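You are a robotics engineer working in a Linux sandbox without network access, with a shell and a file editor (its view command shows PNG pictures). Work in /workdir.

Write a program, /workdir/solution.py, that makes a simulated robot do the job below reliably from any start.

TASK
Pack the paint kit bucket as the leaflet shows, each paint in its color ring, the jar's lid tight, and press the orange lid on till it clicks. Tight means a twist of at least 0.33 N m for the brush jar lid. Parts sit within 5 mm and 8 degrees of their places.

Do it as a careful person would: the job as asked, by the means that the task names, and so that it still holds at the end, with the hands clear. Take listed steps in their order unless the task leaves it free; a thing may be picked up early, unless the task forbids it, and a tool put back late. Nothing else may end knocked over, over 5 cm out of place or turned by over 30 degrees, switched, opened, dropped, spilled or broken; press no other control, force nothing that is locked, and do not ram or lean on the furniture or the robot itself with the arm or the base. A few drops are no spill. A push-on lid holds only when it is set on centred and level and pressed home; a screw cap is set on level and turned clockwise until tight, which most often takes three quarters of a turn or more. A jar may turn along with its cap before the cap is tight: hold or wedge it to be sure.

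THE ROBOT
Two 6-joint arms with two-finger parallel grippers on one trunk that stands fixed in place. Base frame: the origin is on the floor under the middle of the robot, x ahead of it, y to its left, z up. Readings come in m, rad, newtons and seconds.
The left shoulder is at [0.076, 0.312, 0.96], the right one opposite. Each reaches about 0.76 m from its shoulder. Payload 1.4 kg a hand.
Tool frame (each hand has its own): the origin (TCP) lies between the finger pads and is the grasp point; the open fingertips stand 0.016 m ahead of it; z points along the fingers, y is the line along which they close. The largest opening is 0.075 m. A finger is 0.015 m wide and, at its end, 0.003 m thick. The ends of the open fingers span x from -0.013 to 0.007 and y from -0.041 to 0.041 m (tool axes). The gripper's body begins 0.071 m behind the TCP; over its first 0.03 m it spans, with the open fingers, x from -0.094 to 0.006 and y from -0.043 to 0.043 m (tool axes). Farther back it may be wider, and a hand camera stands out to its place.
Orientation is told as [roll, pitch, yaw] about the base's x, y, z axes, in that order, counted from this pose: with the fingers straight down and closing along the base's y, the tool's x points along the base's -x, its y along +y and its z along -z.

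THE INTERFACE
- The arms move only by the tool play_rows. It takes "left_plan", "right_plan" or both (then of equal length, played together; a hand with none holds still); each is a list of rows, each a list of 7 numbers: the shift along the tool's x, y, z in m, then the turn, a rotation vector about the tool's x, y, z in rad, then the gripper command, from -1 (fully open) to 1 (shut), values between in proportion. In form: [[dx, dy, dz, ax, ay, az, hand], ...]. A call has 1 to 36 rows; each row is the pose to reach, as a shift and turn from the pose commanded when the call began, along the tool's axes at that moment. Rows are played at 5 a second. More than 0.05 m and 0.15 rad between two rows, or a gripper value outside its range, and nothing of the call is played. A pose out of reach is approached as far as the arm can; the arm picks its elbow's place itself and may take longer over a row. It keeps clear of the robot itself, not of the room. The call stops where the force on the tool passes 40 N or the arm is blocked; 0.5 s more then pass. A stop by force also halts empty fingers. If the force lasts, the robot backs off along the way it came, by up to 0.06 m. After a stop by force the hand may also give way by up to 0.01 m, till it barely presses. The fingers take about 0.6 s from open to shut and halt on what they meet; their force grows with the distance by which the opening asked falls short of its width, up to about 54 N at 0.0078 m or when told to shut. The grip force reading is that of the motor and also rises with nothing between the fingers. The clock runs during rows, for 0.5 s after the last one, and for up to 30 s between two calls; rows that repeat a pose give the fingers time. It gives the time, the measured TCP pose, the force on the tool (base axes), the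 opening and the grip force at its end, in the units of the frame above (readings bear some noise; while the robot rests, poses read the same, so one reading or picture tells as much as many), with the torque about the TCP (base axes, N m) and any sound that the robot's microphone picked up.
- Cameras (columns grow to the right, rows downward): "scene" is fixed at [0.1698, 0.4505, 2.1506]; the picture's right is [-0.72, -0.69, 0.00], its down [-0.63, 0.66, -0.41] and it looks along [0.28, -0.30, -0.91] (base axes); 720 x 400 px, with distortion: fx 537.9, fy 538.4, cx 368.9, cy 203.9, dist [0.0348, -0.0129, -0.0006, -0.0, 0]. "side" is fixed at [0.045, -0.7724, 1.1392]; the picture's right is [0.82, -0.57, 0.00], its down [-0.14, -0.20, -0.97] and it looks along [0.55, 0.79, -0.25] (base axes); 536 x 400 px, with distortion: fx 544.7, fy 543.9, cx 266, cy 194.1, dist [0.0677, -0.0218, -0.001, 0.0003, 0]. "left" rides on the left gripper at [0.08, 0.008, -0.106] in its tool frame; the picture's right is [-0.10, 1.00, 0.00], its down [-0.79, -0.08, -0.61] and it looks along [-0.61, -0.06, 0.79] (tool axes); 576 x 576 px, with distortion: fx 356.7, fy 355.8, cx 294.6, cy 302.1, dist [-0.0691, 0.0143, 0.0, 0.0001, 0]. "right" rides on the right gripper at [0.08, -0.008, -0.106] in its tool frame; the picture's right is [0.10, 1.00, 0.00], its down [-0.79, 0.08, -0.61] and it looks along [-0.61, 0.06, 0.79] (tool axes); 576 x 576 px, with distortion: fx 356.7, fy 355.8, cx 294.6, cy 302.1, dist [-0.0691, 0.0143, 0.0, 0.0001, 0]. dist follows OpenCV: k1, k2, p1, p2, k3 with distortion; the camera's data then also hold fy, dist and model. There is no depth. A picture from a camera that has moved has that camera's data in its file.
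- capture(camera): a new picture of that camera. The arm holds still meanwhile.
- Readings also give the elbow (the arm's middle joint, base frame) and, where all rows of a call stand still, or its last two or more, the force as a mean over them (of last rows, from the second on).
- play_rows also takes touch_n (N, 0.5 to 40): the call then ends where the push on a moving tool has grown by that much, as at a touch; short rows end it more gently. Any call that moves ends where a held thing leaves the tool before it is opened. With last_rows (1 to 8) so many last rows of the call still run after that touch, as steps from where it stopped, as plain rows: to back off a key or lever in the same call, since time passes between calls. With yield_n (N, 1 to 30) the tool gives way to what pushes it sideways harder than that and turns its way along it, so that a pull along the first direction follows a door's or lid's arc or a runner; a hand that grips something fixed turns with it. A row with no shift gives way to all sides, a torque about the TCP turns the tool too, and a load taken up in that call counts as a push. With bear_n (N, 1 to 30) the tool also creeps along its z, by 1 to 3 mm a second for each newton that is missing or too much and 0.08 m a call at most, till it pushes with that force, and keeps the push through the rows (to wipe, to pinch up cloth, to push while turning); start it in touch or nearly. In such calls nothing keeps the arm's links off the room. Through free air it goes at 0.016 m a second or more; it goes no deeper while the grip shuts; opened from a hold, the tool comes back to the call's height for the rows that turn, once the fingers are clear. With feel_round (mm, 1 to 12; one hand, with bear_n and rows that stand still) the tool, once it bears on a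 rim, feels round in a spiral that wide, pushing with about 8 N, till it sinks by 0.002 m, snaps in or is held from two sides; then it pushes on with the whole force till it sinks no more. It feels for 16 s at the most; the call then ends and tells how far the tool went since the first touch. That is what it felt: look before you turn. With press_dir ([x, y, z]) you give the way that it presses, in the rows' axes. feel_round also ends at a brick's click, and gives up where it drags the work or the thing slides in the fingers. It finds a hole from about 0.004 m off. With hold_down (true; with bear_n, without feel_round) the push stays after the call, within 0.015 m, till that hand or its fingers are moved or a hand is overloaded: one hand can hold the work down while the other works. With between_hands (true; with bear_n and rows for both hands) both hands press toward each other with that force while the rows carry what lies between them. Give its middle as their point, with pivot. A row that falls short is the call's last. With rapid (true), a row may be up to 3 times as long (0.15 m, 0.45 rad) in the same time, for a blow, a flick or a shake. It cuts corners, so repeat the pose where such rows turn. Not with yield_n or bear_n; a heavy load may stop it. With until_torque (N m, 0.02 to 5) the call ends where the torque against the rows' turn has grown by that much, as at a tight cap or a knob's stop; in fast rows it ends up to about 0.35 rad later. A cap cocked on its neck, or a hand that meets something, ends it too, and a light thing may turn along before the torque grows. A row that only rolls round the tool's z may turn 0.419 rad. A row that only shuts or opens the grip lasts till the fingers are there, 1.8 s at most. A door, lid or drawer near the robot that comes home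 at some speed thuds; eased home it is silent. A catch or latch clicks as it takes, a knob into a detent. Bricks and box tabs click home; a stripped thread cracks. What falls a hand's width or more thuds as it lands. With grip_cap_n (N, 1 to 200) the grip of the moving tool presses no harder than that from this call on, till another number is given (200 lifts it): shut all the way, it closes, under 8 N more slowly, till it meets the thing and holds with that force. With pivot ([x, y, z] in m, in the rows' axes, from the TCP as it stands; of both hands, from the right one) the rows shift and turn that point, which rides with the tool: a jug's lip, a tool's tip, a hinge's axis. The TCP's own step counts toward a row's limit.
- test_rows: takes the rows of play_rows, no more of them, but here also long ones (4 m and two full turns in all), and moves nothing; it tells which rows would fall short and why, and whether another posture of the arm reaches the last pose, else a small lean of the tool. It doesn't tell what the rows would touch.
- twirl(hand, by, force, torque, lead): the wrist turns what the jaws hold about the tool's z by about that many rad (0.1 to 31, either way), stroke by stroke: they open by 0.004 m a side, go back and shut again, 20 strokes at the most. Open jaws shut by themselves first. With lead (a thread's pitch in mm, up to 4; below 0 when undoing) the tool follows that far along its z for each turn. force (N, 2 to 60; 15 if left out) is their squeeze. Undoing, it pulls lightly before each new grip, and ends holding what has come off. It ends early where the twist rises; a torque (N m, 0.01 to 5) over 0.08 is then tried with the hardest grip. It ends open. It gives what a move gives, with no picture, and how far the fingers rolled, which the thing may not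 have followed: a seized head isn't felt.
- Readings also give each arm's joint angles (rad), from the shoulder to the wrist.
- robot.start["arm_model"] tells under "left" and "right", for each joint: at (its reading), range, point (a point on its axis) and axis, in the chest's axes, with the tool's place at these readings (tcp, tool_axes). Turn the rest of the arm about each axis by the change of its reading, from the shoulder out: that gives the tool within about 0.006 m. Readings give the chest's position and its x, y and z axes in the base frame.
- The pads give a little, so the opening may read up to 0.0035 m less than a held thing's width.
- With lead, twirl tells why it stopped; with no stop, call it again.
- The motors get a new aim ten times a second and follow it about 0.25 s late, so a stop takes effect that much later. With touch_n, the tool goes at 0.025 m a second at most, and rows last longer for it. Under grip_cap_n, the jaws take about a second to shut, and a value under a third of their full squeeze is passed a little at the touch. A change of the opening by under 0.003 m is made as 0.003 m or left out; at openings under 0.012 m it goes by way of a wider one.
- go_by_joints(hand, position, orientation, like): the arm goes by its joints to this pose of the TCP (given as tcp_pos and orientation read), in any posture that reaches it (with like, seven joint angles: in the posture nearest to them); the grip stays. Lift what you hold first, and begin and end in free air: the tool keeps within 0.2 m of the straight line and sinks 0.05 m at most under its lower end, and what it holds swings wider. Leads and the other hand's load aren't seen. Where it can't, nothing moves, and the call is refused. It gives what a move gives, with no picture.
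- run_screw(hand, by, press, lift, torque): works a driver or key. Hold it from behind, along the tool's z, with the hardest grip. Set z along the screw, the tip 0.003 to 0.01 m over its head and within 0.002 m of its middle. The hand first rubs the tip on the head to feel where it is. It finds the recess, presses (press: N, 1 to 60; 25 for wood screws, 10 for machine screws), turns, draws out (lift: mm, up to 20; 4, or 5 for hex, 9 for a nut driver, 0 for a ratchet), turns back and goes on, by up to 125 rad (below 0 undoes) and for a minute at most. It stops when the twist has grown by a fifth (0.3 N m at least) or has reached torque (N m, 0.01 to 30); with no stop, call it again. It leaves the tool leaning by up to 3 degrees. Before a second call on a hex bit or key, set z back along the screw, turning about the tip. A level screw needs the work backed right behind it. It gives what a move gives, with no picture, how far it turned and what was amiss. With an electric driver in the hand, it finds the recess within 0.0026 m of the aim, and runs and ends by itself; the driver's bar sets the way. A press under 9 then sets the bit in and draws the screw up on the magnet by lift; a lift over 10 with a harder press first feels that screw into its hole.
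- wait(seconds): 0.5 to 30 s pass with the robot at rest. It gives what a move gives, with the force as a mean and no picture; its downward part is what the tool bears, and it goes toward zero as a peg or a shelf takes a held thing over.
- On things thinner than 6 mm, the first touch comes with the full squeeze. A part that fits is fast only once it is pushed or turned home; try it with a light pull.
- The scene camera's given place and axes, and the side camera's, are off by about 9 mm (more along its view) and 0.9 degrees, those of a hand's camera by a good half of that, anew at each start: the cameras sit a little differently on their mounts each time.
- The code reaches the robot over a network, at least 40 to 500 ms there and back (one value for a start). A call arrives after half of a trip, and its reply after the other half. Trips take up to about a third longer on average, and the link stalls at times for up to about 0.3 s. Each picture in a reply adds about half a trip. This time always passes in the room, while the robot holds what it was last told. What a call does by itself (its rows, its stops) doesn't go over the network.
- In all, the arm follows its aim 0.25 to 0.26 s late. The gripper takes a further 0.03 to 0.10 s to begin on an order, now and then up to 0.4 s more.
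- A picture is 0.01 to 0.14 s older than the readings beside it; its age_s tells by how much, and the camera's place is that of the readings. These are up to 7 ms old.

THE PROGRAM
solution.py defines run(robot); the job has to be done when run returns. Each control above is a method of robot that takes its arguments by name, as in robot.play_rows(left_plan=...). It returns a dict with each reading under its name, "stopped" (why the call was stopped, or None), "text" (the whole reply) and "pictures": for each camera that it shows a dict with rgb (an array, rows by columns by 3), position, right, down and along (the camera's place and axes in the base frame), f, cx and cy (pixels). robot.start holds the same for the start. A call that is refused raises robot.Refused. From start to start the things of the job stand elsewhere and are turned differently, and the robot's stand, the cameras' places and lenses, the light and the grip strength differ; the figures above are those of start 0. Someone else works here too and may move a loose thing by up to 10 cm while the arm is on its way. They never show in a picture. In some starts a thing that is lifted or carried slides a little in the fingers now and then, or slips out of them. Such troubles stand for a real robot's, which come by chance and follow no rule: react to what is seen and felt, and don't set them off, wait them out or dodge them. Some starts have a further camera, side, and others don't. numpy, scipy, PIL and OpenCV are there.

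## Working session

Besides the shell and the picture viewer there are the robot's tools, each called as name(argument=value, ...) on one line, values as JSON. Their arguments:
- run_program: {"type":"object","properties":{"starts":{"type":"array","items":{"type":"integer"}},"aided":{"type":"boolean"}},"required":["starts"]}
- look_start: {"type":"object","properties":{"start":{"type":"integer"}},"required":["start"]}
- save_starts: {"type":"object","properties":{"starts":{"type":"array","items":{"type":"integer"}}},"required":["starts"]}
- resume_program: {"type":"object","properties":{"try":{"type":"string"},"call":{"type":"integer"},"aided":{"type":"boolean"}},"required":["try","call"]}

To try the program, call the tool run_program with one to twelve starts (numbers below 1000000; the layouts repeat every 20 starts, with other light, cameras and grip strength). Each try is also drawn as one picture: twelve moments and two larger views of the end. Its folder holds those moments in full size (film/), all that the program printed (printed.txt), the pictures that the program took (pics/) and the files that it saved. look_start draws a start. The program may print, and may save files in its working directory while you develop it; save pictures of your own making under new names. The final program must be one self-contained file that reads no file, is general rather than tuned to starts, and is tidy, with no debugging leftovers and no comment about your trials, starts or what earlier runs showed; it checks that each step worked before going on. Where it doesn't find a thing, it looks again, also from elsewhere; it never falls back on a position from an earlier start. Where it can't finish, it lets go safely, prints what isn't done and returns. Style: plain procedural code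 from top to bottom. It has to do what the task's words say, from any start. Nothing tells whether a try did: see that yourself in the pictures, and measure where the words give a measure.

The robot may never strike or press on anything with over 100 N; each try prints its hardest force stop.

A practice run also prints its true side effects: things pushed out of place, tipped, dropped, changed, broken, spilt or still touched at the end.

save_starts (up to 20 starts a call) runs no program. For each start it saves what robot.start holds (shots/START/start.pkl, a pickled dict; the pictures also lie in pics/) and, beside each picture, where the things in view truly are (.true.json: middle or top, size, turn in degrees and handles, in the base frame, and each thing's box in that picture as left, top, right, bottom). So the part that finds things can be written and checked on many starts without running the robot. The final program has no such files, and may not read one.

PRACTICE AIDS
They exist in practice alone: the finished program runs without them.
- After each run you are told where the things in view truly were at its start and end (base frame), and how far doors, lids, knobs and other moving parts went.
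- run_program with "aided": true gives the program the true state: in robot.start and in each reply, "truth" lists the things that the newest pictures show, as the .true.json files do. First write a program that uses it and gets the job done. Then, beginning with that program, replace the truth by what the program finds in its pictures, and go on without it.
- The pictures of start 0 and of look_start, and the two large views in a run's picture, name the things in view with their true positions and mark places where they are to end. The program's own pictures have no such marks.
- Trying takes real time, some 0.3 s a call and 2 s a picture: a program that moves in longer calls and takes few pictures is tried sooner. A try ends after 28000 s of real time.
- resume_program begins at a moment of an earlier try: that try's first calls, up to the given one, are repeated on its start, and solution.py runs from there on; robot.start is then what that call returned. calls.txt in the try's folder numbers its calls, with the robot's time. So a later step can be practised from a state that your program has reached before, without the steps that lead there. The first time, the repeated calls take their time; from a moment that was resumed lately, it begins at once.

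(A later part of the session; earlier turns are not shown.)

View /workdir/tmp/a.png

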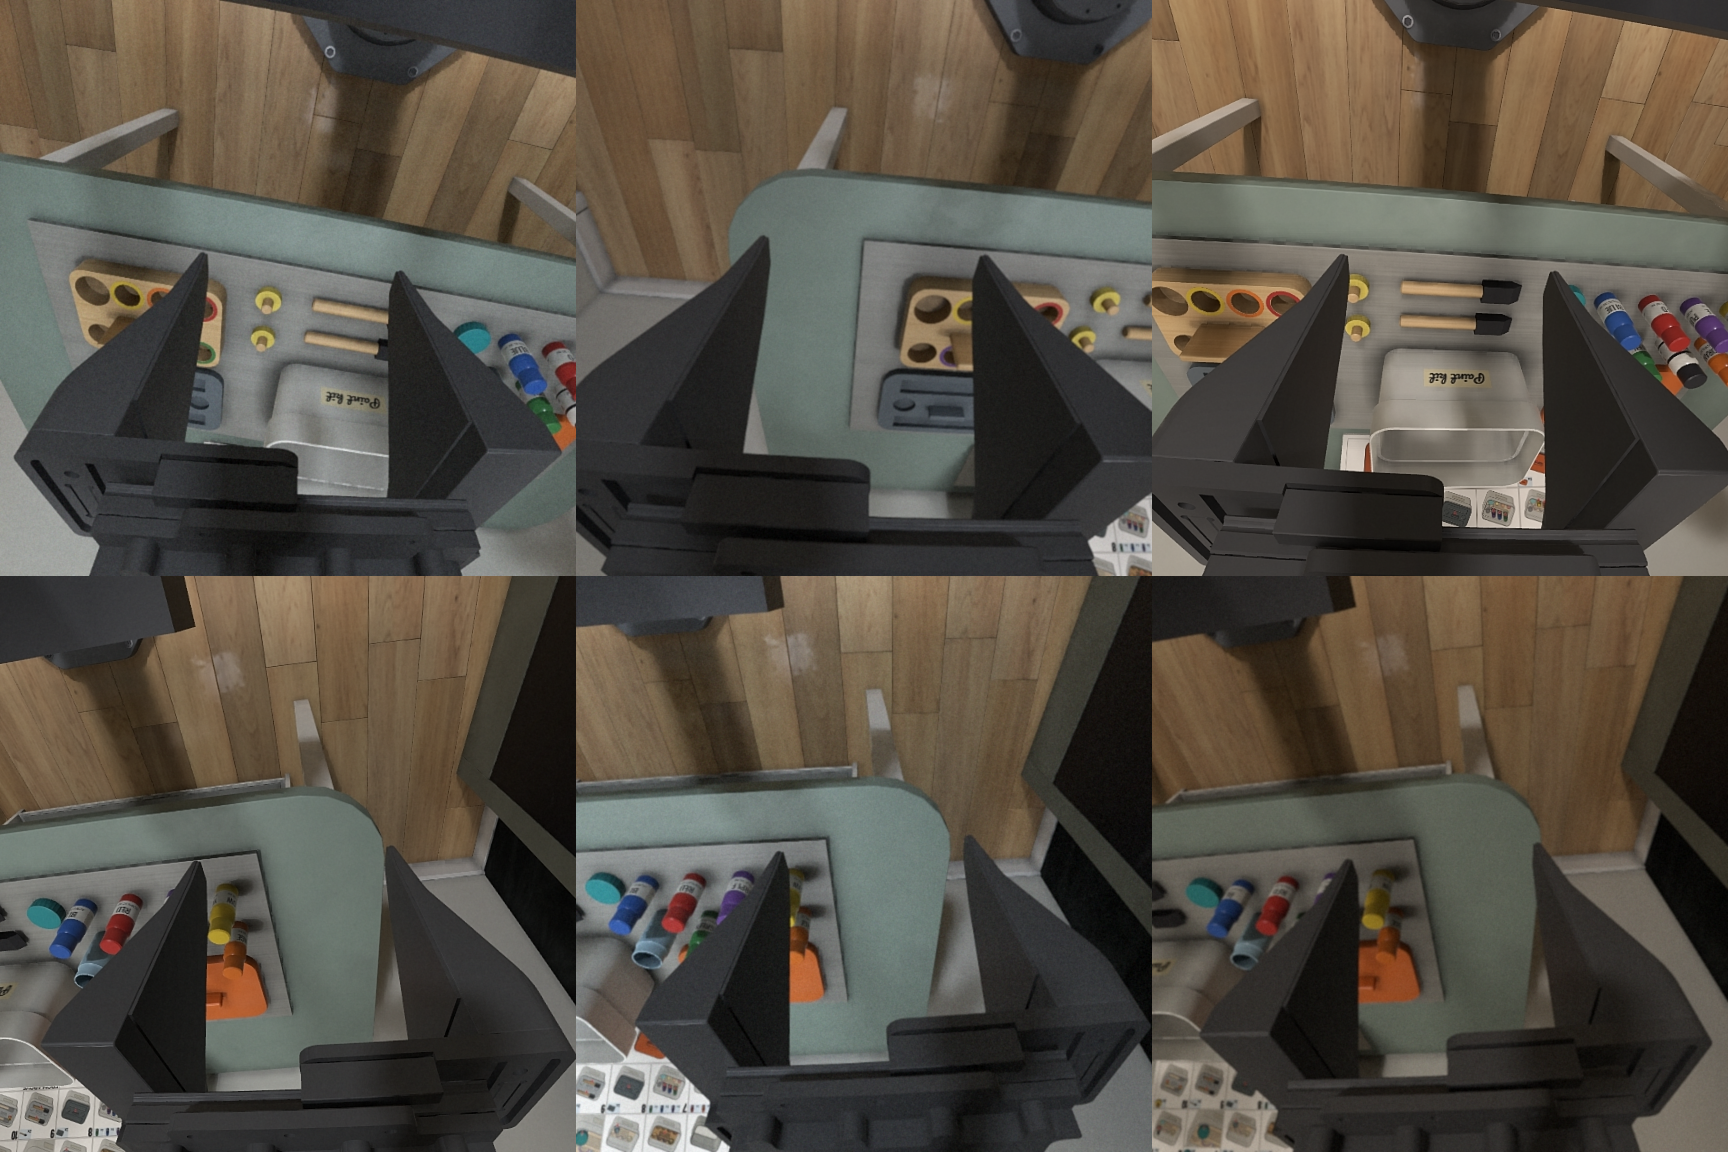

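```bash
cd /workdir; cat > tmp/t.py <<'E'
import json,pickle,numpy as np
from scipy.spatial.transform import Rotation as Rot
np.set_printoptions(precision=4,suppress=True,linewidth=200)
R0=np.diag([-1.,1,-1])
for s in range(0,20,2):
    p=pickle.load(open(f'shots/{s}/start.pkl','rb'))
    for h in('left','right'):
        R=Rot.from_euler('xyz',p[h+'_orientation']).as_matrix()@R0
        c=p['pictures'][h]
        print(s,h,R.T@(c['position']-p[h+'_tcp_pos']),R.T@c['right'],R.T@c['along'],c['f'],c['cx'],c['cy'],c['dist'][:2])
E
python3 tmp/t.py
cat > solution.py <<'E'
import numpy as np, os, sys, time, pickle
from scipy.spatial.transform import Rotation as Rot
R0=np.diag([-1.,1,-1])
def pose(r,h):
    T=np.eye(4);T[:3,:3]=Rot.from_euler('xyz',r[h+'_orientation']).as_matrix()@R0;T[:3,3]=r[h+'_tcp_pos'];return T
def mk(p,e):
    T=np.eye(4);T[:3,:3]=Rot.from_euler('xyz',e).as_matrix()@R0;T[:3,3]=p;return T
def rows(A,B,g):
    D=np.linalg.inv(A)@B; rv=Rot.from_matrix(D[:3,:3]).as_rotvec()
    n=int(max(np.linalg.norm(D[:3,3])/0.03,np.linalg.norm(rv)/0.12))+1
    return [[*(D[:3,3]*k/n),*(rv*k/n),g] for k in range(1,n+1)]
def run(robot):
    print(os.getcwd(),os.listdir('.'),os.path.exists('/workdir/shots'),dir(robot))
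    print(robot.start.keys()); print(robot.start.get('truth'))
    cmd={h:pose(robot.start,h) for h in('left','right')}
    def go(h,p,e,g=-1):
        B=mk(p,e); t=time.time()
        r=robot.play_rows(**{h+'_plan':rows(cmd[h],B,g)}); cmd[h]=B
        print('go',h,p,e,time.time()-t,list(r['pictures']),list(r)); print(r['text'])
        return r
    go('right',[0.45,-0.1,1.02],[0,-0.3,0])
    t=time.time(); r=robot.capture(camera='right'); print(time.time()-t,r['text'],list(r))
    go('right',[0.62,-0.07,1.02],[0,-0.5,0])
    robot.capture(camera='right')
    go('right',[0.70,-0.1,0.99],[0,-0.5,0])
    robot.capture(camera='right')
    go('right',[0.70,0.0,0.99],[0,-0.5,0])
    robot.capture(camera='right')
    for x in (0.5,0.6,0.65,0.68,0.7,0.75):
        for y in (-0.3,0,0.2):
            r=robot.test_rows(right_plan=[rows(cmd['right'],mk([x,y,0.8],[0,0,0]),-1)[-1]])
            print(x,y,r['text'])
E
```

```text
0 left [ 0.0799  0.0079 -0.1072] [-0.098   0.9952  0.0005] [-0.6103 -0.0604  0.7899] 356.7 294.6 302.1 [-0.0691  0.0143]
0 right [ 0.0804 -0.0086 -0.1066] [0.0968 0.9953 0.0003] [-0.6103  0.0592  0.7899] 356.7 294.6 302.1 [-0.0691  0.0143]
2 left [ 0.0793  0.0074 -0.1068] [-0.0969  0.9953  0.0004] [-0.6098 -0.0598  0.7902] 356.7 294.6 302.1 [-0.0691  0.0143]
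2 right [ 0.0788 -0.0074 -0.1064] [0.0966 0.9953 0.001 ] [-0.6104  0.0585  0.7899] 356.7 294.6 302.1 [-0.0691  0.0143]
4 left [ 0.0795  0.0082 -0.1073] [-0.0962  0.9954  0.0026] [-0.6099 -0.061   0.7901] 356.7 294.6 302.1 [-0.0691  0.0143]
4 right [ 0.0807 -0.0074 -0.1069] [0.0983 0.9952 0.0001] [-0.6103  0.06    0.7899] 356.7 294.6 302.1 [-0.0691  0.0143]
6 left [ 0.0796  0.0076 -0.1075] [-0.098   0.9952 -0.0001] [-0.6093 -0.0598  0.7907] 356.7 294.6 302.1 [-0.0691  0.0143]
6 right [ 0.0785 -0.0075 -0.1067] [0.0972 0.9953 0.0004] [-0.6086  0.0592  0.7913] 356.7 294.6 302.1 [-0.0691  0.0143]
8 left [ 0.0798  0.0077 -0.1071] [-0.0963  0.9953 -0.0012] [-0.6112 -0.0582  0.7894] 356.7 294.6 302.1 [-0.0691  0.0143]
8 right [ 0.0805 -0.0081 -0.1068] [ 0.0975  0.9952 -0.0006] [-0.6111  0.0604  0.7891] 356.7 294.6 302.1 [-0.0691  0.0143]
10 left [ 0.0797  0.0082 -0.107 ] [-0.0958  0.9954  0.001 ] [-0.6092 -0.0595  0.7908] 356.7 294.6 302.1 [-0.0691  0.0143]
10 right [ 0.08   -0.0082 -0.1067] [ 0.1     0.995  -0.0004] [-0.6086  0.0616  0.7911] 356.7 294.6 302.1 [-0.0691  0.0143]
12 left [ 0.0794  0.0076 -0.1074] [-0.0978  0.9952  0.0005] [-0.609  -0.0603  0.7908] 356.7 294.6 302.1 [-0.0691  0.0143]
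12 right [ 0.0796 -0.0067 -0.107 ] [0.098  0.9952 0.0016] [-0.6089  0.0586  0.7911] 356.7 294.6 302.1 [-0.0691  0.0143]
14 left [ 0.0799  0.0079 -0.107 ] [-0.0968  0.9953 -0.0012] [-0.6106 -0.0585  0.7898] 356.7 294.6 302.1 [-0.0691  0.0143]
14 right [ 0.08   -0.0082 -0.1066] [ 0.0988  0.9952 -0.001 ] [-0.6098  0.0613  0.7902] 356.7 294.6 302.1 [-0.0691  0.0143]
16 left [ 0.0796  0.0077 -0.1067] [-0.0962  0.9953 -0.0005] [-0.6102 -0.0586  0.79  ] 356.7 294.6 302.1 [-0.0691  0.0143]
16 right [ 0.0801 -0.0075 -0.1067] [0.0968 0.9952 0.0005] [-0.6097  0.059   0.7905] 356.7 294.6 302.1 [-0.0691  0.0143]
18 left [ 0.0796  0.008  -0.107 ] [-0.0982  0.9952  0.0004] [-0.6102 -0.0605  0.7899] 356.7 294.6 302.1 [-0.0691  0.0143]
18 right [ 0.0805 -0.0088 -0.1068] [0.0967 0.9954 0.0001] [-0.6107  0.0592  0.7897] 356.7 294.6 302.1 [-0.0691  0.0143]
```

run_program(starts=[0], aided=true)

```text
start 0: the program ran to its end; ended at 9 s after 26 calls; force stops 0; side effects: none; picture: runs/003_start0/film.png
truly, at the start (base frame, m): paint caddy middle [0.505, -0.29, 0.791], turned -90.0 degrees; travel paint middle [0.455, 0.253, 0.79], turned -16.0 degrees; travel paint middle [0.525, 0.385, 0.79], turned 95.0 degrees; travel paint middle [0.455, 0.385, 0.79], turned -90.0 degrees; travel paint middle [0.525, 0.253, 0.79], turned 169.0 degrees; travel paint middle [0.455, 0.187, 0.79], turned 21.0 degrees; travel paint middle [0.455, 0.319, 0.79], turned -53.0 degrees; varnish bottle middle [0.525, 0.319, 0.79], turned -10.0 degrees; brush jar middle [0.525, 0.187, 0.787], turned -90.0 degrees; brush tray middle [0.68, -0.295, 0.766], turned -90.0 degrees; short foam brush middle [0.445, -0.01, 0.757], turned -90.0 degrees; sponge dauber middle [0.45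, -0.14, 0.764], turned -90.0 degrees; short foam brush middle [0.5, -0.01, 0.757], turned -90.0 degrees; sponge dauber middle [0.515, -0.14, 0.764], turned -90.0 degrees; brush jar lid middle [0.455, 0.13, 0.757], turned -90.0 degrees; paint kit lid middle [0.665, 0.285, 0.768], turned -90.0 degrees
truly, at the end (base frame, m): paint caddy middle [0.505, -0.29, 0.791], turned -90.0 degrees; travel paint middle [0.455, 0.253, 0.79], turned -16.0 degrees; travel paint middle [0.525, 0.385, 0.79], turned 95.0 degrees; travel paint middle [0.455, 0.385, 0.79], turned -90.0 degrees; travel paint middle [0.525, 0.253, 0.79], turned 169.0 degrees; travel paint middle [0.455, 0.187, 0.79], turned 21.0 degrees; travel paint middle [0.455, 0.319, 0.79], turned -53.0 degrees; varnish bottle middle [0.525, 0.319, 0.79], turned -10.0 degrees; brush jar middle [0.525, 0.187, 0.787], turned -90.0 degrees; brush tray middle [0.68, -0.295, 0.766], turned -90.0 degrees; short foam brush middle [0.445, -0.01, 0.757], turned -90.0 degrees; sponge dauber middle [0.45, -0.14, 0.764], turned -90.0 degrees; short foam brush middle [0.5, -0.01, 0.757], turned -90.0 degrees; sponge dauber middle [0.515, -0.14, 0.764], turned -90.0 degrees; brush jar lid middle [0.455, 0.13, 0.757], turned -90.0 degrees; paint kit lid middle [0.665, 0.285, 0.768], turned -90.0 degrees
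8]
right hand out of reach, approached as far as the arm can: row 1 (row 1: joint 4 at its end (1 is at the shoulder); short by 0.017 m and 0.0 rad)
right joints allow a turn about the tool's z of: [1.571, -0.175]
chest position: [0.0, 0.0, 0.9602]
chest axes: [[1.0, 0.0, 0.0], [0.0, 1.0, 0.0], [0.0, 0.0, 1.0]]
0.5 -0.3 every row is in reach
0.5 0 every row is in reach
0.5 0.2 every row is in reach
0.6 -0.3 every row is in reach
0.6 0 every row is in reach
0.6 0.2 right hand would fall short: row 1 (row 1: joint 4 at its end (1 is at the shoulder); short by 0.196 m and 0.332 rad; no clear posture reaches the last pose from here; it does with the tool turned by [0.262, 0.0, -0.035] rad about the base axes)
0.65 -0.3 every row is in reach
0.65 0 every row is in reach
0.65 0.2 right hand would fall short: row 1 (row 1: joint 4 at its end (1 is at the shoulder); short by 0.256 m and 0.471 rad; no clear posture reaches the last pose from here; it does with the tool turned by [0.524, 0.0, -0.07] rad about the base axes)
0.68 -0.3 every row is in reach
0.68 0 every row is in reach
0.68 0.2 right hand would fall short: row 1 (row 1: joint 4 at its end (1 is at the shoulder); short by 0.263 m and 0.489 rad; no clear posture reaches the last pose from here; it does with the tool turned by [0.367, -0.367, -0.052] rad about the base axes)
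0.7 -0.3 every row is in reach
0.7 0 right hand would fall short: row 1 (row 1: joint 4 at its end (1 is at the shoulder); short by 0.035 m and 0.105 rad; no clear posture reaches the last pose from here; it does with the tool turned by [0.262, 0.0, -0.035] rad about the base axes)
0.7 0.2 right hand would fall short: row 1 (row 1: joint 4 at its end (1 is at the shoulder); short by 0.264 m and 0.489 rad; no clear posture reaches the last pose from here)
0.75 -0.3 right hand would fall short: row 1 (row 1: joint 4 at its end (1 is at the shoulder); short by 0.056 m and 0.087 rad; no clear posture reaches the last pose from here; it does with the tool turned by [0.192, -0.192, -0.035] rad about the base axes)
0.75 0 right hand would fall short: row 1 (row 1: joint 4 at its end (1 is at the shoulder); short by 0.158 m and 0.401 rad; no clear posture reaches the last pose from here; it does with the tool turned by [0.192, -0.192, -0.035] rad about the base axes)
0.75 0.2 right hand would fall short: row 1 (row 1: joint 4 at its end (1 is at the shoulder); short by 0.268 m and 0.489 rad; no clear posture reaches the last pose from here)
```

```bash
cd /workdir; ls -R runs/003_start0 | head -60; cut -c1-400 runs/003_start0/printed.txt | head -60; cat runs/003_start0/calls.txt | cut -c1-200| head
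```

```text
runs/003_start0:
calls.txt
film
film.png
pics
printed.txt
solution.py

runs/003_start0/film:
00_0s.png
01_0s.png
02_0s.png
03_6s.png
04_6s.png
05_6s.png
06_6s.png
07_6s.png
08_6s.png
09_9s.png
10_9s.png
11_9s.png

runs/003_start0/pics:
000_left.json
000_left.png
000_right.json
000_right.png
000_scene.json
000_scene.png
000_side.json
000_side.png
002_right.json
002_right.png
004_right.json
004_right.png
006_right.json
006_right.png
009_right.json
009_right.png
/workdir/runs/003_start0 ['.link', 'solution.py', 'printed.txt', 'pics'] True ['Refused', '__class__', '__delattr__', '__dict__', '__dir__', '__doc__', '__eq__', '__firstlineno__', '__format__', '__ge__', '__getattr__', '__getattribute__', '__getstate__', '__gt__', '__hash__', '__init__', '__init_subclass__', '__le__', '__lt__', '__module__', '__ne__', '__new__', '__reduce__', '__reduce_ex__', '__
dict_keys(['stopped', 'text', 'time_s', 'left_tcp_pos', 'left_orientation', 'left_ft_force', 'left_torque', 'left_opening', 'left_finger_force', 'left_joint angles', 'left_elbow', 'right_tcp_pos', 'right_orientation', 'right_ft_force', 'right_torque', 'right_opening', 'right_finger_force', 'right_joint angles', 'right_elbow', 'chest position', 'chest axes', 'truth', 'pictures', 'arm_model'])
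[{'name': 'paint caddy', 'centre': [0.505, -0.29, 0.791], 'size': [0.192, 0.132, 0.084], 'yaw': -90.0, 'tilt': 0, 'foot_top_z': [0.749, 0.833]}, {'name': 'travel paint', 'centre': [0.455, 0.253, 0.79], 'size': [0.03, 0.03, 0.082], 'yaw': -16.0, 'tilt': 0, 'foot_top_z': [0.749, 0.831]}, {'name': 'travel paint', 'centre': [0.525, 0.385, 0.79], 'size': [0.03, 0.03, 0.082], 'yaw': 95.0, 'tilt': 0, 'fo
go right [0.45, -0.1, 1.02] [0, -0.3, 0] 0.8708839416503906 [] ['stopped', 'text', 'time_s', 'left_tcp_pos', 'left_orientation', 'left_ft_force', 'left_torque', 'left_opening', 'left_finger_force', 'left_joint angles', 'left_elbow', 'right_tcp_pos', 'right_orientation', 'right_ft_force', 'right_torque', 'right_opening', 'right_finger_force', 'right_joint angles', 'right_elbow', "right joints allow
time_s: 2.0
left_tcp_pos: [0.246, 0.4835, 1.0081]
left_orientation: [0.011, 0.007, 0.01]
left_ft_force: [-0.9, 0.3, -0.3]
left_torque: [0.02, 0.01, 0.02]
left_opening: 0.0749
left_finger_force: 0.0
left_joint angles: [-0.668, 0.087, 0.0, 1.623, 1.429, 1.583, -0.658]
left_elbow: [0.094, 0.327, 1.2229]
right_tcp_pos: [0.4468, -0.0957, 1.0206]
right_orientation: [0.024, -0.304, -0.017]
right_ft_force: [-2.9, -1.5, -3.0]
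right_torque: [0.03, 0.06, 0.0]
right_opening: 0.0749
right_finger_force: 0.2
right_joint angles: [0.487, 0.611, 0.0, 0.845, 1.405, 1.693, 0.482]
right_elbow: [0.212, -0.2201, 1.1759]
right joints allow a turn about the tool's z of: [1.571, -2.618]
chest position: [0.0001, 0.0, 0.9602]
chest axes: [[1.0, 0.0, -0.0001], [0.0, 1.0, 0.0], [0.0001, 0.0, 1.0]]
0.7675395011901855 taken ['stopped', 'text', 'taken', 'truth', 'pictures']
go right [0.62, -0.07, 1.02] [0, -0.5, 0] 0.49547719955444336 [] ['stopped', 'text', 'time_s', 'left_tcp_pos', 'left_orientation', 'left_ft_force', 'left_torque', 'left_opening', 'left_finger_force', 'left_joint angles', 'left_elbow', 'right_tcp_pos', 'right_orientation', 'right_ft_force', 'right_torque', 'right_opening', 'right_finger_force', 'right_joint angles', 'right_elbow', 'right hand out o
time_s: 3.3
left_tcp_pos: [0.246, 0.4835, 1.0081]
left_orientation: [0.011, 0.007, 0.008]
left_ft_force: [0.5, 0.0, 0.1]
left_torque: [-0.01, 0.02, -0.02]
left_opening: 0.0749
left_finger_force: 0.0
left_joint angles: [-0.668, 0.087, 0.0, 1.623, 1.429, 1.583, -0.658]
left_elbow: [0.094, 0.327, 1.2229]
right_tcp_pos: [0.5125, -0.0756, 1.0311]
right_orientation: [0.092, -0.476, -0.037]
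right_ft_force: [-4.5, -2.4, -3.3]
right_torque: [0.27, -0.39, -0.03]
right_opening: 0.0749
right_finger_force: 0.0
right_joint angles: [0.469, 0.82, 0.0, 0.475, 1.381, 1.712, 0.45]
right_elbow: [0.25, -0.204, 1.1399]
right hand out of reach, approached as far as the arm can: row 2 (row 2: joint 4 at its end (1 is at the shoulder); short by 0.02 m and 0.017 rad)
right joints allow a turn about the tool's z of: [1.571, -0.175]
chest position: [0.0, 0.0, 0.9602]
chest axes: [[1.0, 0.0, 0.0], [0.0, 1.0, 0.0], [0.0, 0.0, 1.0]]
go right [0.7, -0.1, 0.99] [0, -0.5, 0] 0.4886162281036377 [] ['stopped', 'text', 'time_s', 'left_tcp_pos', 'left_orientation', 'left_ft_force', 'left_torque', 'left_opening', 'left_finger_force', 'left_joint angles', 'left_elbow', 'right_tcp_pos', 'right_orientation', 'right_ft_force', 'right_torque', 'right_opening', 'right_finger_force', 'right_joint angles', 'right_elbow', 'right hand out of r
time_s: 4.6
left_tcp_pos: [0.246, 0.4835, 1.0081]
left_orientation: [0.011, 0.007, 0.008]
left_ft_force: [-0.4, 0.3, -0.4]
left_torque: [-0.01, -0.03, -0.01]
left_opening: 0.0749
left_finger_force: 0.0
left_joint angles: [-0.668, 0.087, 0.0, 1.623, 1.429, 1.583, -0.658]
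left_elbow: [0.094, 0.327, 1.2229]
right_tcp_pos: [0.5517, -0.0802, 1.0217]
right_orientation: [0.12, -0.555, -0.06]
right_ft_force: [-3.3, -2.9, -3.9]
1 2.0 s play_rows
2 2.2 s capture
3 3.3 s play_rows
4 3.4 s capture
5 4.6 s play_rows
6 4.8 s capture
7 5.7 s play_rows
8 5.8 s capture
9 6.0 s test_rows
10 6.2 s test_rows
```

```bash
cd /workdir; python3 -c "
from PIL import Image
W=Image.new('RGB',(576*2,576*2))
for j,c in enumerate(['002','004','006','009']):
    W.paste(Image.open(f'runs/003_start0/pics/{c}_right.png').rotate(180),((j%2)*576,(j//2)*576))
W.save('tmp/a.png')
"; grep -E "^(go|right_tcp|right_or|right_joint|right hand|right joints)" runs/003_start0/printed.txt | cut -c1-200
```

```text
go right [0.45, -0.1, 1.02] [0, -0.3, 0] 0.8708839416503906 [] ['stopped', 'text', 'time_s', 'left_tcp_pos', 'left_orientation', 'left_ft_force', 'left_torque', 'left_opening', 'left_finger_force', 'l
right_tcp_pos: [0.4468, -0.0957, 1.0206]
right_orientation: [0.024, -0.304, -0.017]
right_joint angles: [0.487, 0.611, 0.0, 0.845, 1.405, 1.693, 0.482]
right joints allow a turn about the tool's z of: [1.571, -2.618]
go right [0.62, -0.07, 1.02] [0, -0.5, 0] 0.49547719955444336 [] ['stopped', 'text', 'time_s', 'left_tcp_pos', 'left_orientation', 'left_ft_force', 'left_torque', 'left_opening', 'left_finger_force', 
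right_tcp_pos: [0.5125, -0.0756, 1.0311]
right_orientation: [0.092, -0.476, -0.037]
right_joint angles: [0.469, 0.82, 0.0, 0.475, 1.381, 1.712, 0.45]
right hand out of reach, approached as far as the arm can: row 2 (row 2: joint 4 at its end (1 is at the shoulder); short by 0.02 m and 0.017 rad)
right joints allow a turn about the tool's z of: [1.571, -0.175]
go right [0.7, -0.1, 0.99] [0, -0.5, 0] 0.4886162281036377 [] ['stopped', 'text', 'time_s', 'left_tcp_pos', 'left_orientation', 'left_ft_force', 'left_torque', 'left_opening', 'left_finger_force', 'le
right_tcp_pos: [0.5517, -0.0802, 1.0217]
right_orientation: [0.12, -0.555, -0.06]
right_joint angles: [0.431, 0.901, 0.0, 0.396, 1.295, 1.71, 0.415]
right hand out of reach, approached as far as the arm can: row 2 (row 2: joint 4 at its end (1 is at the shoulder); short by 0.022 m and 0.0 rad)
right joints allow a turn about the tool's z of: [1.571, -0.175]
go right [0.7, 0.0, 0.99] [0, -0.5, 0] 0.4082162380218506 [] ['stopped', 'text', 'time_s', 'left_tcp_pos', 'left_orientation', 'left_ft_force', 'left_torque', 'left_opening', 'left_finger_force', 'lef
right_tcp_pos: [0.5482, -0.0787, 0.9979]
right_orientation: [0.089, -0.504, -0.037]
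right_joint angles: [0.436, 0.916, 0.0, 0.45, 1.281, 1.712, 0.415]
right hand out of reach, approached as far as the arm can: row 1 (row 1: joint 4 at its end (1 is at the shoulder); short by 0.017 m and 0.0 rad)
right joints allow a turn about the tool's z of: [1.571, -0.175]
```

View /workdir/tmp/a.png

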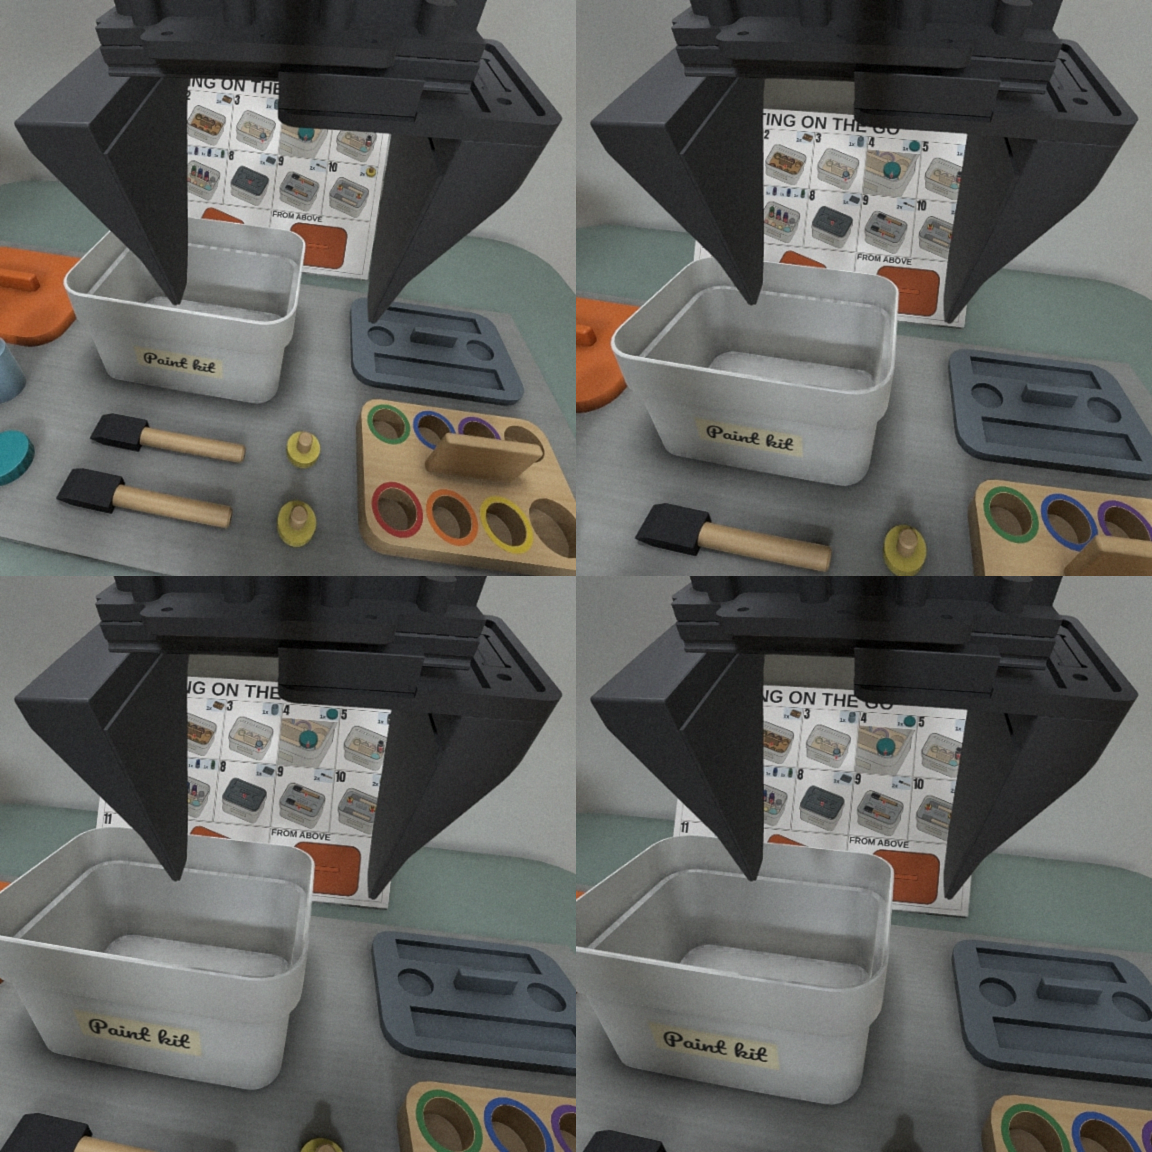

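```bash
cd /workdir; cat > tmp/kin.py <<'E'
import pickle,numpy as np
from scipy.spatial.transform import Rotation as Rot
np.set_printoptions(precision=4,suppress=True,linewidth=200)
R0=np.diag([-1.,1,-1])
st=pickle.load(open('/workdir/shots/0/start.pkl','rb'))
J=[0,1,3,4,5,6]
def rod(a,t):
    K=np.array([[0,-a[2],a[1]],[a[2],0,-a[0]],[-a[1],a[0],0]]);return np.eye(3)+np.sin(t)*K+(1-np.cos(t))*K@K
class Arm:
    def __init__(s,h,st=st):
        m=st['arm_model'][h]; c=np.array(st['chest position'])
        s.at=np.array(m['at'])[J]; s.rng=np.array(m['range'])[J]; s.p=np.array(m['point'])[J]+c; s.a=np.array(m['axis'])[J]; s.a/=np.linalg.norm(s.a,axis=1)[:,None]
        s.T=np.eye(4); s.T[:3,:3]=Rot.from_matrix(np.array(m['tool_axes']).T).as_matrix(); s.T[:3,3]=np.array(m['tcp'])+c
    def fk(s,q):
        R=np.eye(3);t=np.zeros(3);P=[];A=[]
        for i in range(6):
            P.append(R@s.p[i]+t);A.append(R@s.a[i])
            r=rod(s.a[i],q[i]-s.at[i]); t=R@(s.p[i]-r@s.p[i])+t; R=R@r
        T=np.eye(4);T[:3,:3]=R@s.T[:3,:3];T[:3,3]=R@s.T[:3,3]+t
        return T,np.array(P),np.array(A)
    def ik(s,G,q=None,it=60):
        q=s.at.copy() if q is None else q.copy()
        for _ in range(it):
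            T,P,A=s.fk(q); e=np.r_[G[:3,3]-T[:3,3],0.2*Rot.from_matrix(G[:3,:3]@T[:3,:3].T).as_rotvec()]
            if np.abs(e).max()<1e-5: break
            Jm=np.r_[np.cross(A,T[:3,3]-P).T,0.2*A.T]
            d=Jm.T@np.linalg.solve(Jm@Jm.T+1e-4*np.eye(6),e); d*=min(1,0.4/np.abs(d).max())
            q=np.clip(q+d,s.rng[:,0],s.rng[:,1]); q[2]=max(q[2],0.26)
        return q,np.linalg.norm(e)
def mk(p,R):
    T=np.eye(4);T[:3,:3]=R;T[:3,3]=p;return T
if __name__=='__main__':
    a=Arm('right')
    print(a.fk(np.array([0.469, 0.82, 0.475, 1.381, 1.712, 0.45]))[0])
    T,P,A=a.fk(np.array([0,0,np.pi/2,np.pi/2,np.pi/2,0]));print(T,P,A)
    for q3 in np.arange(0,0.7,0.1):
        T,P,A=a.fk(np.array([0,0,q3,np.pi/2,np.pi/2,0]));print(q3,np.linalg.norm(P[3]-P[1]))
    # least forward lean that reaches
    for yaw in (0,np.pi/2,-np.pi/2):
      print('yaw',yaw)
      for z in (0.77,0.83,0.88,0.96):
        row=[]
        for x,y in [(0.505,-0.29),(0.68,-0.295),(0.45,-0.14),(0.5,-0.02),(0.62,-0.07),(0.62,0),(0.66,0),(0.70,0),(0.70,0.07),(0.455,0.13),(0.525,0.187)]:
            az=np.arctan2(y+0.3,x-0.06); res=None
            for lean in range(0,90,3):
                R=rod([0,0,1],az)@rod([0,1,0],-np.radians(lean))@rod([0,0,1],yaw)@R0
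                q,e=a.ik(mk([x,y,z],R))
                if e<1e-3 and q[2]>0.45: res=lean;break
            row.append(res)
        print(z,row)
E
python3 tmp/kin.py
```

```text
[[-0.8879 -0.0056  0.46    0.5129]
 [ 0.0328  0.9966  0.0754 -0.0755]
 [-0.4589  0.082  -0.8847  1.0314]
 [ 0.      0.      0.      1.    ]]
[[-1.     -0.     -0.0001  0.281 ]
 [-0.      1.      0.     -0.3   ]
 [ 0.0001  0.     -1.      1.0438]
 [ 0.      0.      0.      1.    ]] [[ 0.06   -0.3     0.9193]
 [ 0.08   -0.3     0.9602]
 [ 0.08   -0.3     1.2242]
 [ 0.325  -0.3     1.2842]
 [ 0.3645 -0.2999  1.2101]
 [ 0.325  -0.3     1.1749]] [[ 0.      0.      1.    ]
 [-0.0001  1.      0.    ]
 [-0.0001  1.      0.    ]
 [-0.0001  1.      0.    ]
 [-1.     -0.0001  0.0001]
 [-0.0001 -0.     -1.    ]]
0.0 0.5125112955148107
0.1 0.514959778068567
0.2 0.5161218002980147
0.30000000000000004 0.5159944532236791
0.4 0.514578055641276
0.5 0.5118761533385845
0.6000000000000001 0.5078955103869028
yaw 0
0.77 [0, 33, 0, 9, 30, 36, 45, 57, 72, 24, 48]
0.83 [0, 36, 0, 12, 30, 39, 48, 57, 69, 27, 48]
0.88 [0, 39, 0, 15, 33, 42, 51, 60, 69, 30, 51]
0.96 [6, 45, 3, 24, 42, 48, 57, 66, 75, 36, 57]
yaw 1.5707963267948966
0.77 [0, 24, 0, 0, 21, 27, 36, 48, 63, 15, 39]
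0.83 [0, 24, 0, 3, 21, 30, 39, 48, 60, 18, 39]
0.88 [0, 27, 0, 6, 24, 30, 39, 51, 63, 18, 42]
0.96 [0, 33, 0, 12, 30, 39, 45, 57, 66, 27, 48]
yaw -1.5707963267948966
0.77 [0, 24, 0, 0, 21, 27, 36, 48, 63, 15, 39]
0.83 [0, 24, 0, 3, 21, 30, 39, 48, 60, 18, 39]
0.88 [0, 27, 0, 6, 24, 30, 39, 51, 63, 18, 42]
0.96 [0, 33, 0, 12, 30, 39, 45, 57, 66, 27, 48]
```

```bash
cd /workdir; cat > tmp/ortho.py <<'E'
import pickle,numpy as np,cv2,sys
def proj(c,P):
    P=np.asarray(P,float)-np.asarray(c['position']); x=P@np.asarray(c['right']);y=P@np.asarray(c['down']);z=P@np.asarray(c['along'])
    x=x/z;y=y/z;k1,k2,p1,p2,k3=c['dist'];r=x*x+y*y;d=1+k1*r+k2*r*r+k3*r**3
    return np.stack([c['f']*(x*d+2*p1*x*y+p2*(r+2*x*x))+c['cx'],c['fy']*(y*d+p1*(r+2*y*y)+2*p2*x*y)+c['cy']],-1)
def ortho(c,z,x0,x1,y0,y1,res):
    X,Y=np.meshgrid(np.arange(x1,x0,-res),np.arange(y1,y0,-res),indexing='ij')
    uv=proj(c,np.stack([X,Y,np.full_like(X,z)],-1)).astype('f4')
    return cv2.remap(c['rgb'],uv[...,0],uv[...,1],cv2.INTER_CUBIC)
if __name__=='__main__':
    C=[pickle.load(open(f'/workdir/shots/{s}/start.pkl','rb'))['pictures']['scene'] for s in range(20)]
    out=[]
    for z in (0.86,0.875):
        m=np.median([ortho(c,z,0.5,0.8,-0.2,0.2,0.0005) for c in C],0).astype('u1')
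        for x in np.arange(0.5,0.8,0.05): cv2.putText(m,f'{x:.2f}-',(0,int((0.8-x)/0.0005)+4),0,0.4,(255,255,0))
        for y in np.arange(-0.2,0.2,0.05): cv2.putText(m,f'|{y:.2f}',(int((0.2-y)/0.0005)-1,12),0,0.4,(255,255,0))
        out.append(m)
    cv2.imwrite('tmp/a.png',np.hstack(out)[...,::-1])
E
python3 tmp/ortho.py
```

```text
(no output)
```

View /workdir/tmp/a.png

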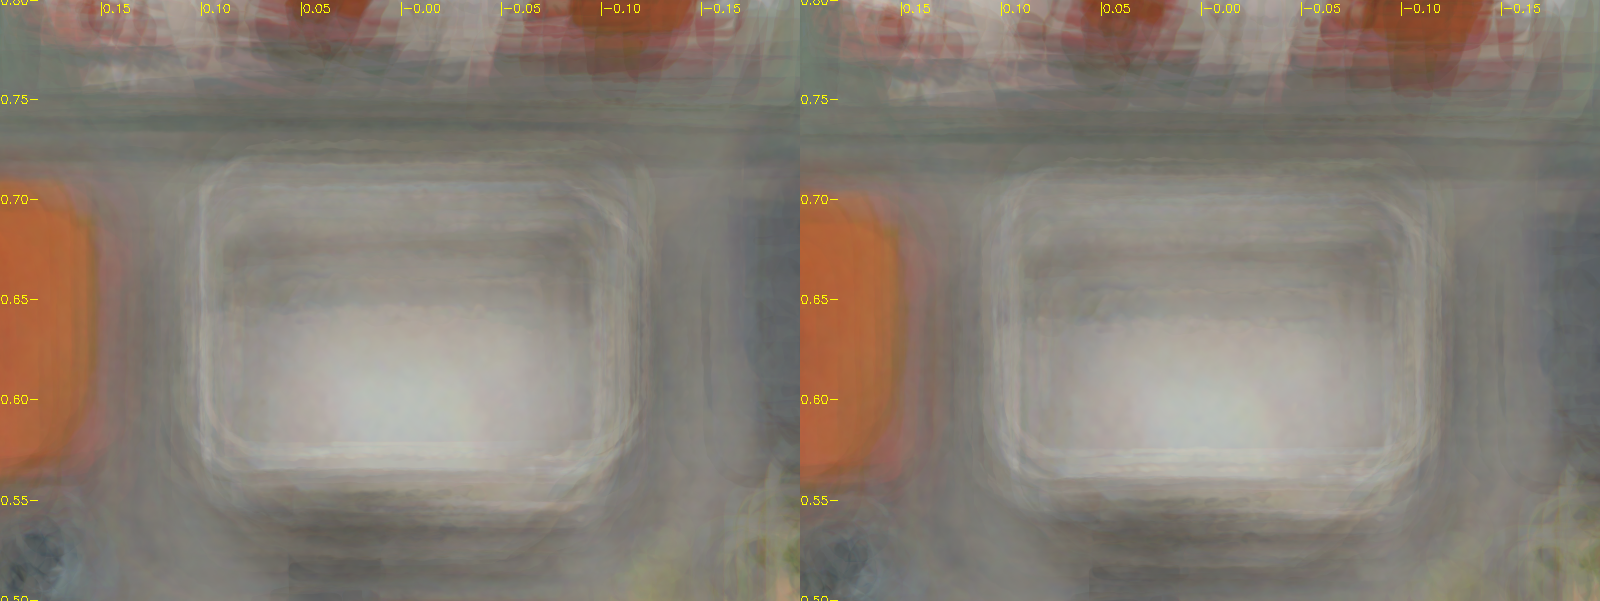

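```bash
cd /workdir; cat > dev.py <<'E'
import numpy as np, pickle
from scipy.spatial.transform import Rotation as Rot
np.set_printoptions(precision=4,suppress=True,linewidth=200)
R0=np.diag([-1.,1,-1])
def rod(a,t): return Rot.from_rotvec(np.array(a,float)*t).as_matrix()
def pose(r,h):
    T=np.eye(4);T[:3,:3]=Rot.from_euler('xyz',r[h+'_orientation']).as_matrix()@R0;T[:3,3]=r[h+'_tcp_pos'];return T
def mk(p,az=0,lean=0,roll=0):
    T=np.eye(4);T[:3,:3]=rod([0,0,1],np.radians(az))@rod([0,1,0],-np.radians(lean))@rod([0,0,1],np.radians(roll))@R0;T[:3,3]=p;return T
def rows(A,B,g,step=0.03):
    D=np.linalg.inv(A)@B; rv=Rot.from_matrix(D[:3,:3]).as_rotvec()
    n=int(max(np.linalg.norm(D[:3,3])/step,np.linalg.norm(rv)/0.12))+1
    return [[*(D[:3,3]*k/n),*(rv*k/n),g] for k in range(1,n+1)]
STD=('time_s','left_','right_','chest','right joints allow','left joints allow')
class Dev:
    def __init__(s,robot):
        s.r=robot; s.cmd={h:pose(robot.start,h) for h in('left','right')}; s.g={'left':-1,'right':-1}; s.last=robot.start; s.log=[]; s.n=0
    def show(s,h,r,tag=''):
        s.last=r;T=pose(r,h);C=s.cmd[h]
        print(tag,h,'t',r['time_s'],'p',T[:3,3],'err mm',((T-C)[:3,3]*1000).round(1),'deg',np.degrees(Rot.from_matrix(T[:3,:3]@C[:3,:3].T).as_rotvec()).round(1),'F',r[h+'_ft_force'],'M',r[h+'_torque'],'op',r[h+'_opening'],r[h+'_finger_force'],'q',r[h+'_joint angles'],r['stopped'],[l for l in r['text'].split('\n') if not l.startswith(STD)])
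    def go(s,h,B,g=None,step=0.03,hold=0,**k):
        if g is not None: s.g[h]=g
        R=rows(s.cmd[h],B,s.g[h],step); R+=[R[-1]]*hold
        r=s.r.play_rows(**{h+'_plan':R},**k); s.cmd[h]=B; s.show(h,r,'go')
        if r['stopped'] or 'out of reach' in r['text']: s.cmd[h]=pose(r,h)
        return r
    def cap(s,c):
        r=s.r.capture(camera=c); s.log.append(dict(cam=c,pic=r['pictures'][c],read={k:v for k,v in s.last.items() if k not in('pictures','text')},truth=r.get('truth'),cmd=dict(s.cmd)))
        return r['pictures'][c]
    def save(s): pickle.dump(s.log,open('log.pkl','wb'))
E
cat > solution.py <<'E'
import sys; sys.path.insert(0,'/workdir')
from dev import *
def run(robot):
    d=Dev(robot); h='right'
    d.go(h,mk([0.45,-0.1,1.0],25,40))
    d.go(h,mk([0.62,-0.05,0.99],25,65))
    d.cap(h)
    d.go(h,mk([0.70,-0.10,0.98],15,80))
    d.cap(h)
    d.go(h,mk([0.70,-0.02,0.98],25,80))
    d.cap(h)
    d.go(h,mk([0.70,0.06,0.98],25,85))
    d.cap(h)
    d.go(h,mk([0.60,-0.03,0.93],25,50),1)
    d.cap('scene');d.cap('side')
    d.go(h,mk([0.60,-0.03,0.86],25,50),touch_n=10)
    d.cap('scene');d.cap('side');d.cap(h)
    d.go(h,mk([0.53,-0.03,0.86],25,45),touch_n=18)
    d.cap('scene');d.cap('side');d.cap(h)
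    d.go(h,mk([0.60,-0.03,0.87],25,50))
    d.go(h,mk([0.60,-0.03,0.95],25,55))
    d.cap('scene');d.cap('side')
    d.save()
E
```

```text
(no output)
```

run_program(starts=[12], aided=true)

```text
start 12: the program ran to its end; ended at 22 s after 24 calls; force stops 0; side effects: none; picture: runs/004_start12/film.png
truly, at the start (base frame, m): paint caddy middle [0.505, -0.29, 0.791], turned -90.0 degrees; travel paint middle [0.455, 0.253, 0.79], turned -16.0 degrees; travel paint middle [0.525, 0.385, 0.79], turned 95.0 degrees; travel paint middle [0.455, 0.385, 0.79], turned -90.0 degrees; travel paint middle [0.525, 0.253, 0.79], turned 169.0 degrees; travel paint middle [0.455, 0.187, 0.79], turned 21.0 degrees; travel paint middle [0.455, 0.319, 0.79], turned -53.0 degrees; varnish bottle middle [0.525, 0.319, 0.79], turned -10.0 degrees; brush jar middle [0.525, 0.187, 0.787], turned -90.0 degrees; brush tray middle [0.68, -0.295, 0.766], turned -90.0 degrees; short foam brush middle [0.445, -0.01, 0.757], turned -90.0 degrees; sponge dauber middle [0.45, -0.14, 0.764], turned -90.0 degrees; short foam brush middle [0.5, -0.01, 0.757], turned -90.0 degrees; sponge dauber middle [0.515, -0.14, 0.764], turned -90.0 degrees; brush jar lid middle [0.455, 0.13, 0.757], turned -90.0 degrees; paint kit lid middle [0.665, 0.285, 0.768], turned -90.0 degrees
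truly, at the end (base frame, m): paint caddy middle [0.505, -0.29, 0.791], turned -90.0 degrees; travel paint middle [0.455, 0.253, 0.79], turned -16.0 degrees; travel paint middle [0.525, 0.385, 0.79], turned 95.0 degrees; travel paint middle [0.455, 0.385, 0.79], turned -90.0 degrees; travel paint middle [0.525, 0.253, 0.79], turned 169.0 degrees; travel paint middle [0.455, 0.187, 0.79], turned 21.0 degrees; travel paint middle [0.455, 0.319, 0.79], turned -53.0 degrees; varnish bottle middle [0.525, 0.319, 0.79], turned -10.0 degrees; brush jar middle [0.525, 0.187, 0.787], turned -90.0 degrees; brush tray middle [0.68, -0.295, 0.766], turned -90.0 degrees; short foam brush middle [0.445, -0.01, 0.757], turned -90.0 degrees; sponge dauber middle [0.45, -0.14, 0.764], turned -90.0 degrees; short foam brush middle [0.495, -0.01, 0.757], turned -98.0 degrees; sponge dauber middle [0.515, -0.14, 0.764], turned -90.0 degrees; brush jar lid middle [0.455, 0.13, 0.757], turned -90.0 degrees; paint kit lid middle [0.665, 0.285, 0.768], turned -90.0 degrees
go right t 2.0 p [ 0.4425 -0.1046  0.99  ] err mm [ -7.5  -4.6 -10. ] deg [-1.4  3.8 -2.4] F [2.6, 1.4, 1.0] M [0.0, 0.07, -0.04] op 0.0749 0.0 q [0.483, 0.199, 0.0, 1.646, 0.67, 1.621, 0.075] None []
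go right t 3.9 p [ 0.6076 -0.0523  0.9812] err mm [-12.4  -2.3  -8.8] deg [-1.1  3.  -0.6] F [-5.2, -0.7, -1.4] M [-0.01, 0.09, -0.03] op 0.0749 0.1 q [0.424, 0.571, 0.0, 1.435, 0.058, 1.569, 0.003] None []
go right t 5.5 p [ 0.6889 -0.0977  0.9685] err mm [-11.1   2.3 -11.5] deg [-1.2  3.4  1.1] F [-4.7, -2.4, -0.3] M [-0.02, 0.03, 0.06] op 0.0749 0.1 q [0.321, 0.75, 0.0, 1.407, -0.349, 1.611, 0.005] None []
go right t 7.0 p [ 0.6996 -0.0228  0.993 ] err mm [-0.4 -2.8 13. ] deg [ 1.  -1.4 -1.1] F [-5.8, -1.9, 0.0] M [0.03, -0.06, -0.07] op 0.0749 0.1 q [0.405, 0.864, 0.0, 1.19, -0.339, 1.557, 0.005] None []
go right t 8.4 p [0.6935 0.0619 0.9819] err mm [-6.5  1.9  1.9] deg [-0.4  0.8  1.7] F [-6.0, -2.1, 0.5] M [-0.05, 0.01, 0.02] op 0.0749 0.1 q [0.534, 1.035, 0.0, 0.953, -0.314, 1.639, 0.007] None []
go right t 10.5 p [ 0.6108 -0.0259  0.925 ] err mm [10.8  4.1 -5. ] deg [ 0.  -2.1 -0.2] F [5.2, 2.8, 0.0] M [0.03, -0.08, -0.02] op 0.0 41.8 q [0.473, 0.773, 0.0, 1.203, 0.26, 1.613, 0.012] None []
go right t 14.4 p [ 0.6021 -0.0297  0.8743] err mm [ 2.1  0.3 14.3] deg [-0.3 -1.1 -0. ] F [-0.2, 0.6, 1.4] M [-0.03, 0.06, -0.04] op 0.0 41.4 q [0.471, 0.799, 0.0, 1.349, 0.106, 1.607, 0.012] None []
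go right t 18.4 p [ 0.5412 -0.0273  0.8596] err mm [11.2  2.7 -0.4] deg [ 0.6 -1.9  0.3] F [4.3, 1.2, -0.6] M [0.02, -0.05, 0.02] op 0.0 42.1 q [0.532, 0.661, 0.0, 1.609, 0.052, 1.641, 0.058] None []
go right t 20.3 p [ 0.6011 -0.0313  0.8802] err mm [ 1.1 -1.3 10.2] deg [ 0.8 -1.5 -1. ] F [-3.5, -1.9, -0.3] M [0.07, 0.01, -0.02] op 0.0 41.5 q [0.469, 0.778, 0.0, 1.374, 0.087, 1.609, 0.033] None []
go right t 21.7 p [ 0.6011 -0.0294  0.9399] err mm [  1.1   0.6 -10.1] deg [ 0.2  0.2 -0.5] F [0.3, 0.2, -0.6] M [0.07, -0.03, -0.04] op 0.0 41.8 q [0.471, 0.682, 0.0, 1.332, 0.171, 1.604, 0.028] None []
```

```bash
cd /workdir; ls runs/004_start12/pics/*.png; python3 -c "
from PIL import Image
import glob
P='runs/004_start12/pics/'
fs=sorted(glob.glob(P+'*scene.png'));gs=sorted(glob.glob(P+'*side.png'))
W=Image.new('RGB',(500*4,400*2))
for j,f in enumerate(fs[1:]): W.paste(Image.open(f).crop((290,60,540,260)).resize((500,400),Image.LANCZOS),(j*500,0))
for j,f in enumerate(gs[1:]): W.paste(Image.open(f).crop((18,0,518,400)),(j*500,400))
W.save('tmp/a.png')
fs=sorted(glob.glob(P+'*right.png'))[1:5]
W=Image.new('RGB',(576*2,576*2))
for j,c in enumerate(fs):
    W.paste(Image.open(c).rotate(180),((j%2)*576,(j//2)*576))
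W.save('tmp/b.png')
"
```

```text
runs/004_start12/pics/000_left.png
runs/004_start12/pics/000_right.png
runs/004_start12/pics/000_scene.png
runs/004_start12/pics/000_side.png
runs/004_start12/pics/003_right.png
runs/004_start12/pics/006_right.png
runs/004_start12/pics/008_right.png
runs/004_start12/pics/010_right.png
runs/004_start12/pics/012_scene.png
runs/004_start12/pics/013_side.png
runs/004_start12/pics/015_scene.png
runs/004_start12/pics/016_side.png
runs/004_start12/pics/017_right.png
runs/004_start12/pics/019_scene.png
runs/004_start12/pics/020_side.png
runs/004_start12/pics/021_right.png
runs/004_start12/pics/024_scene.png
runs/004_start12/pics/025_side.png
```

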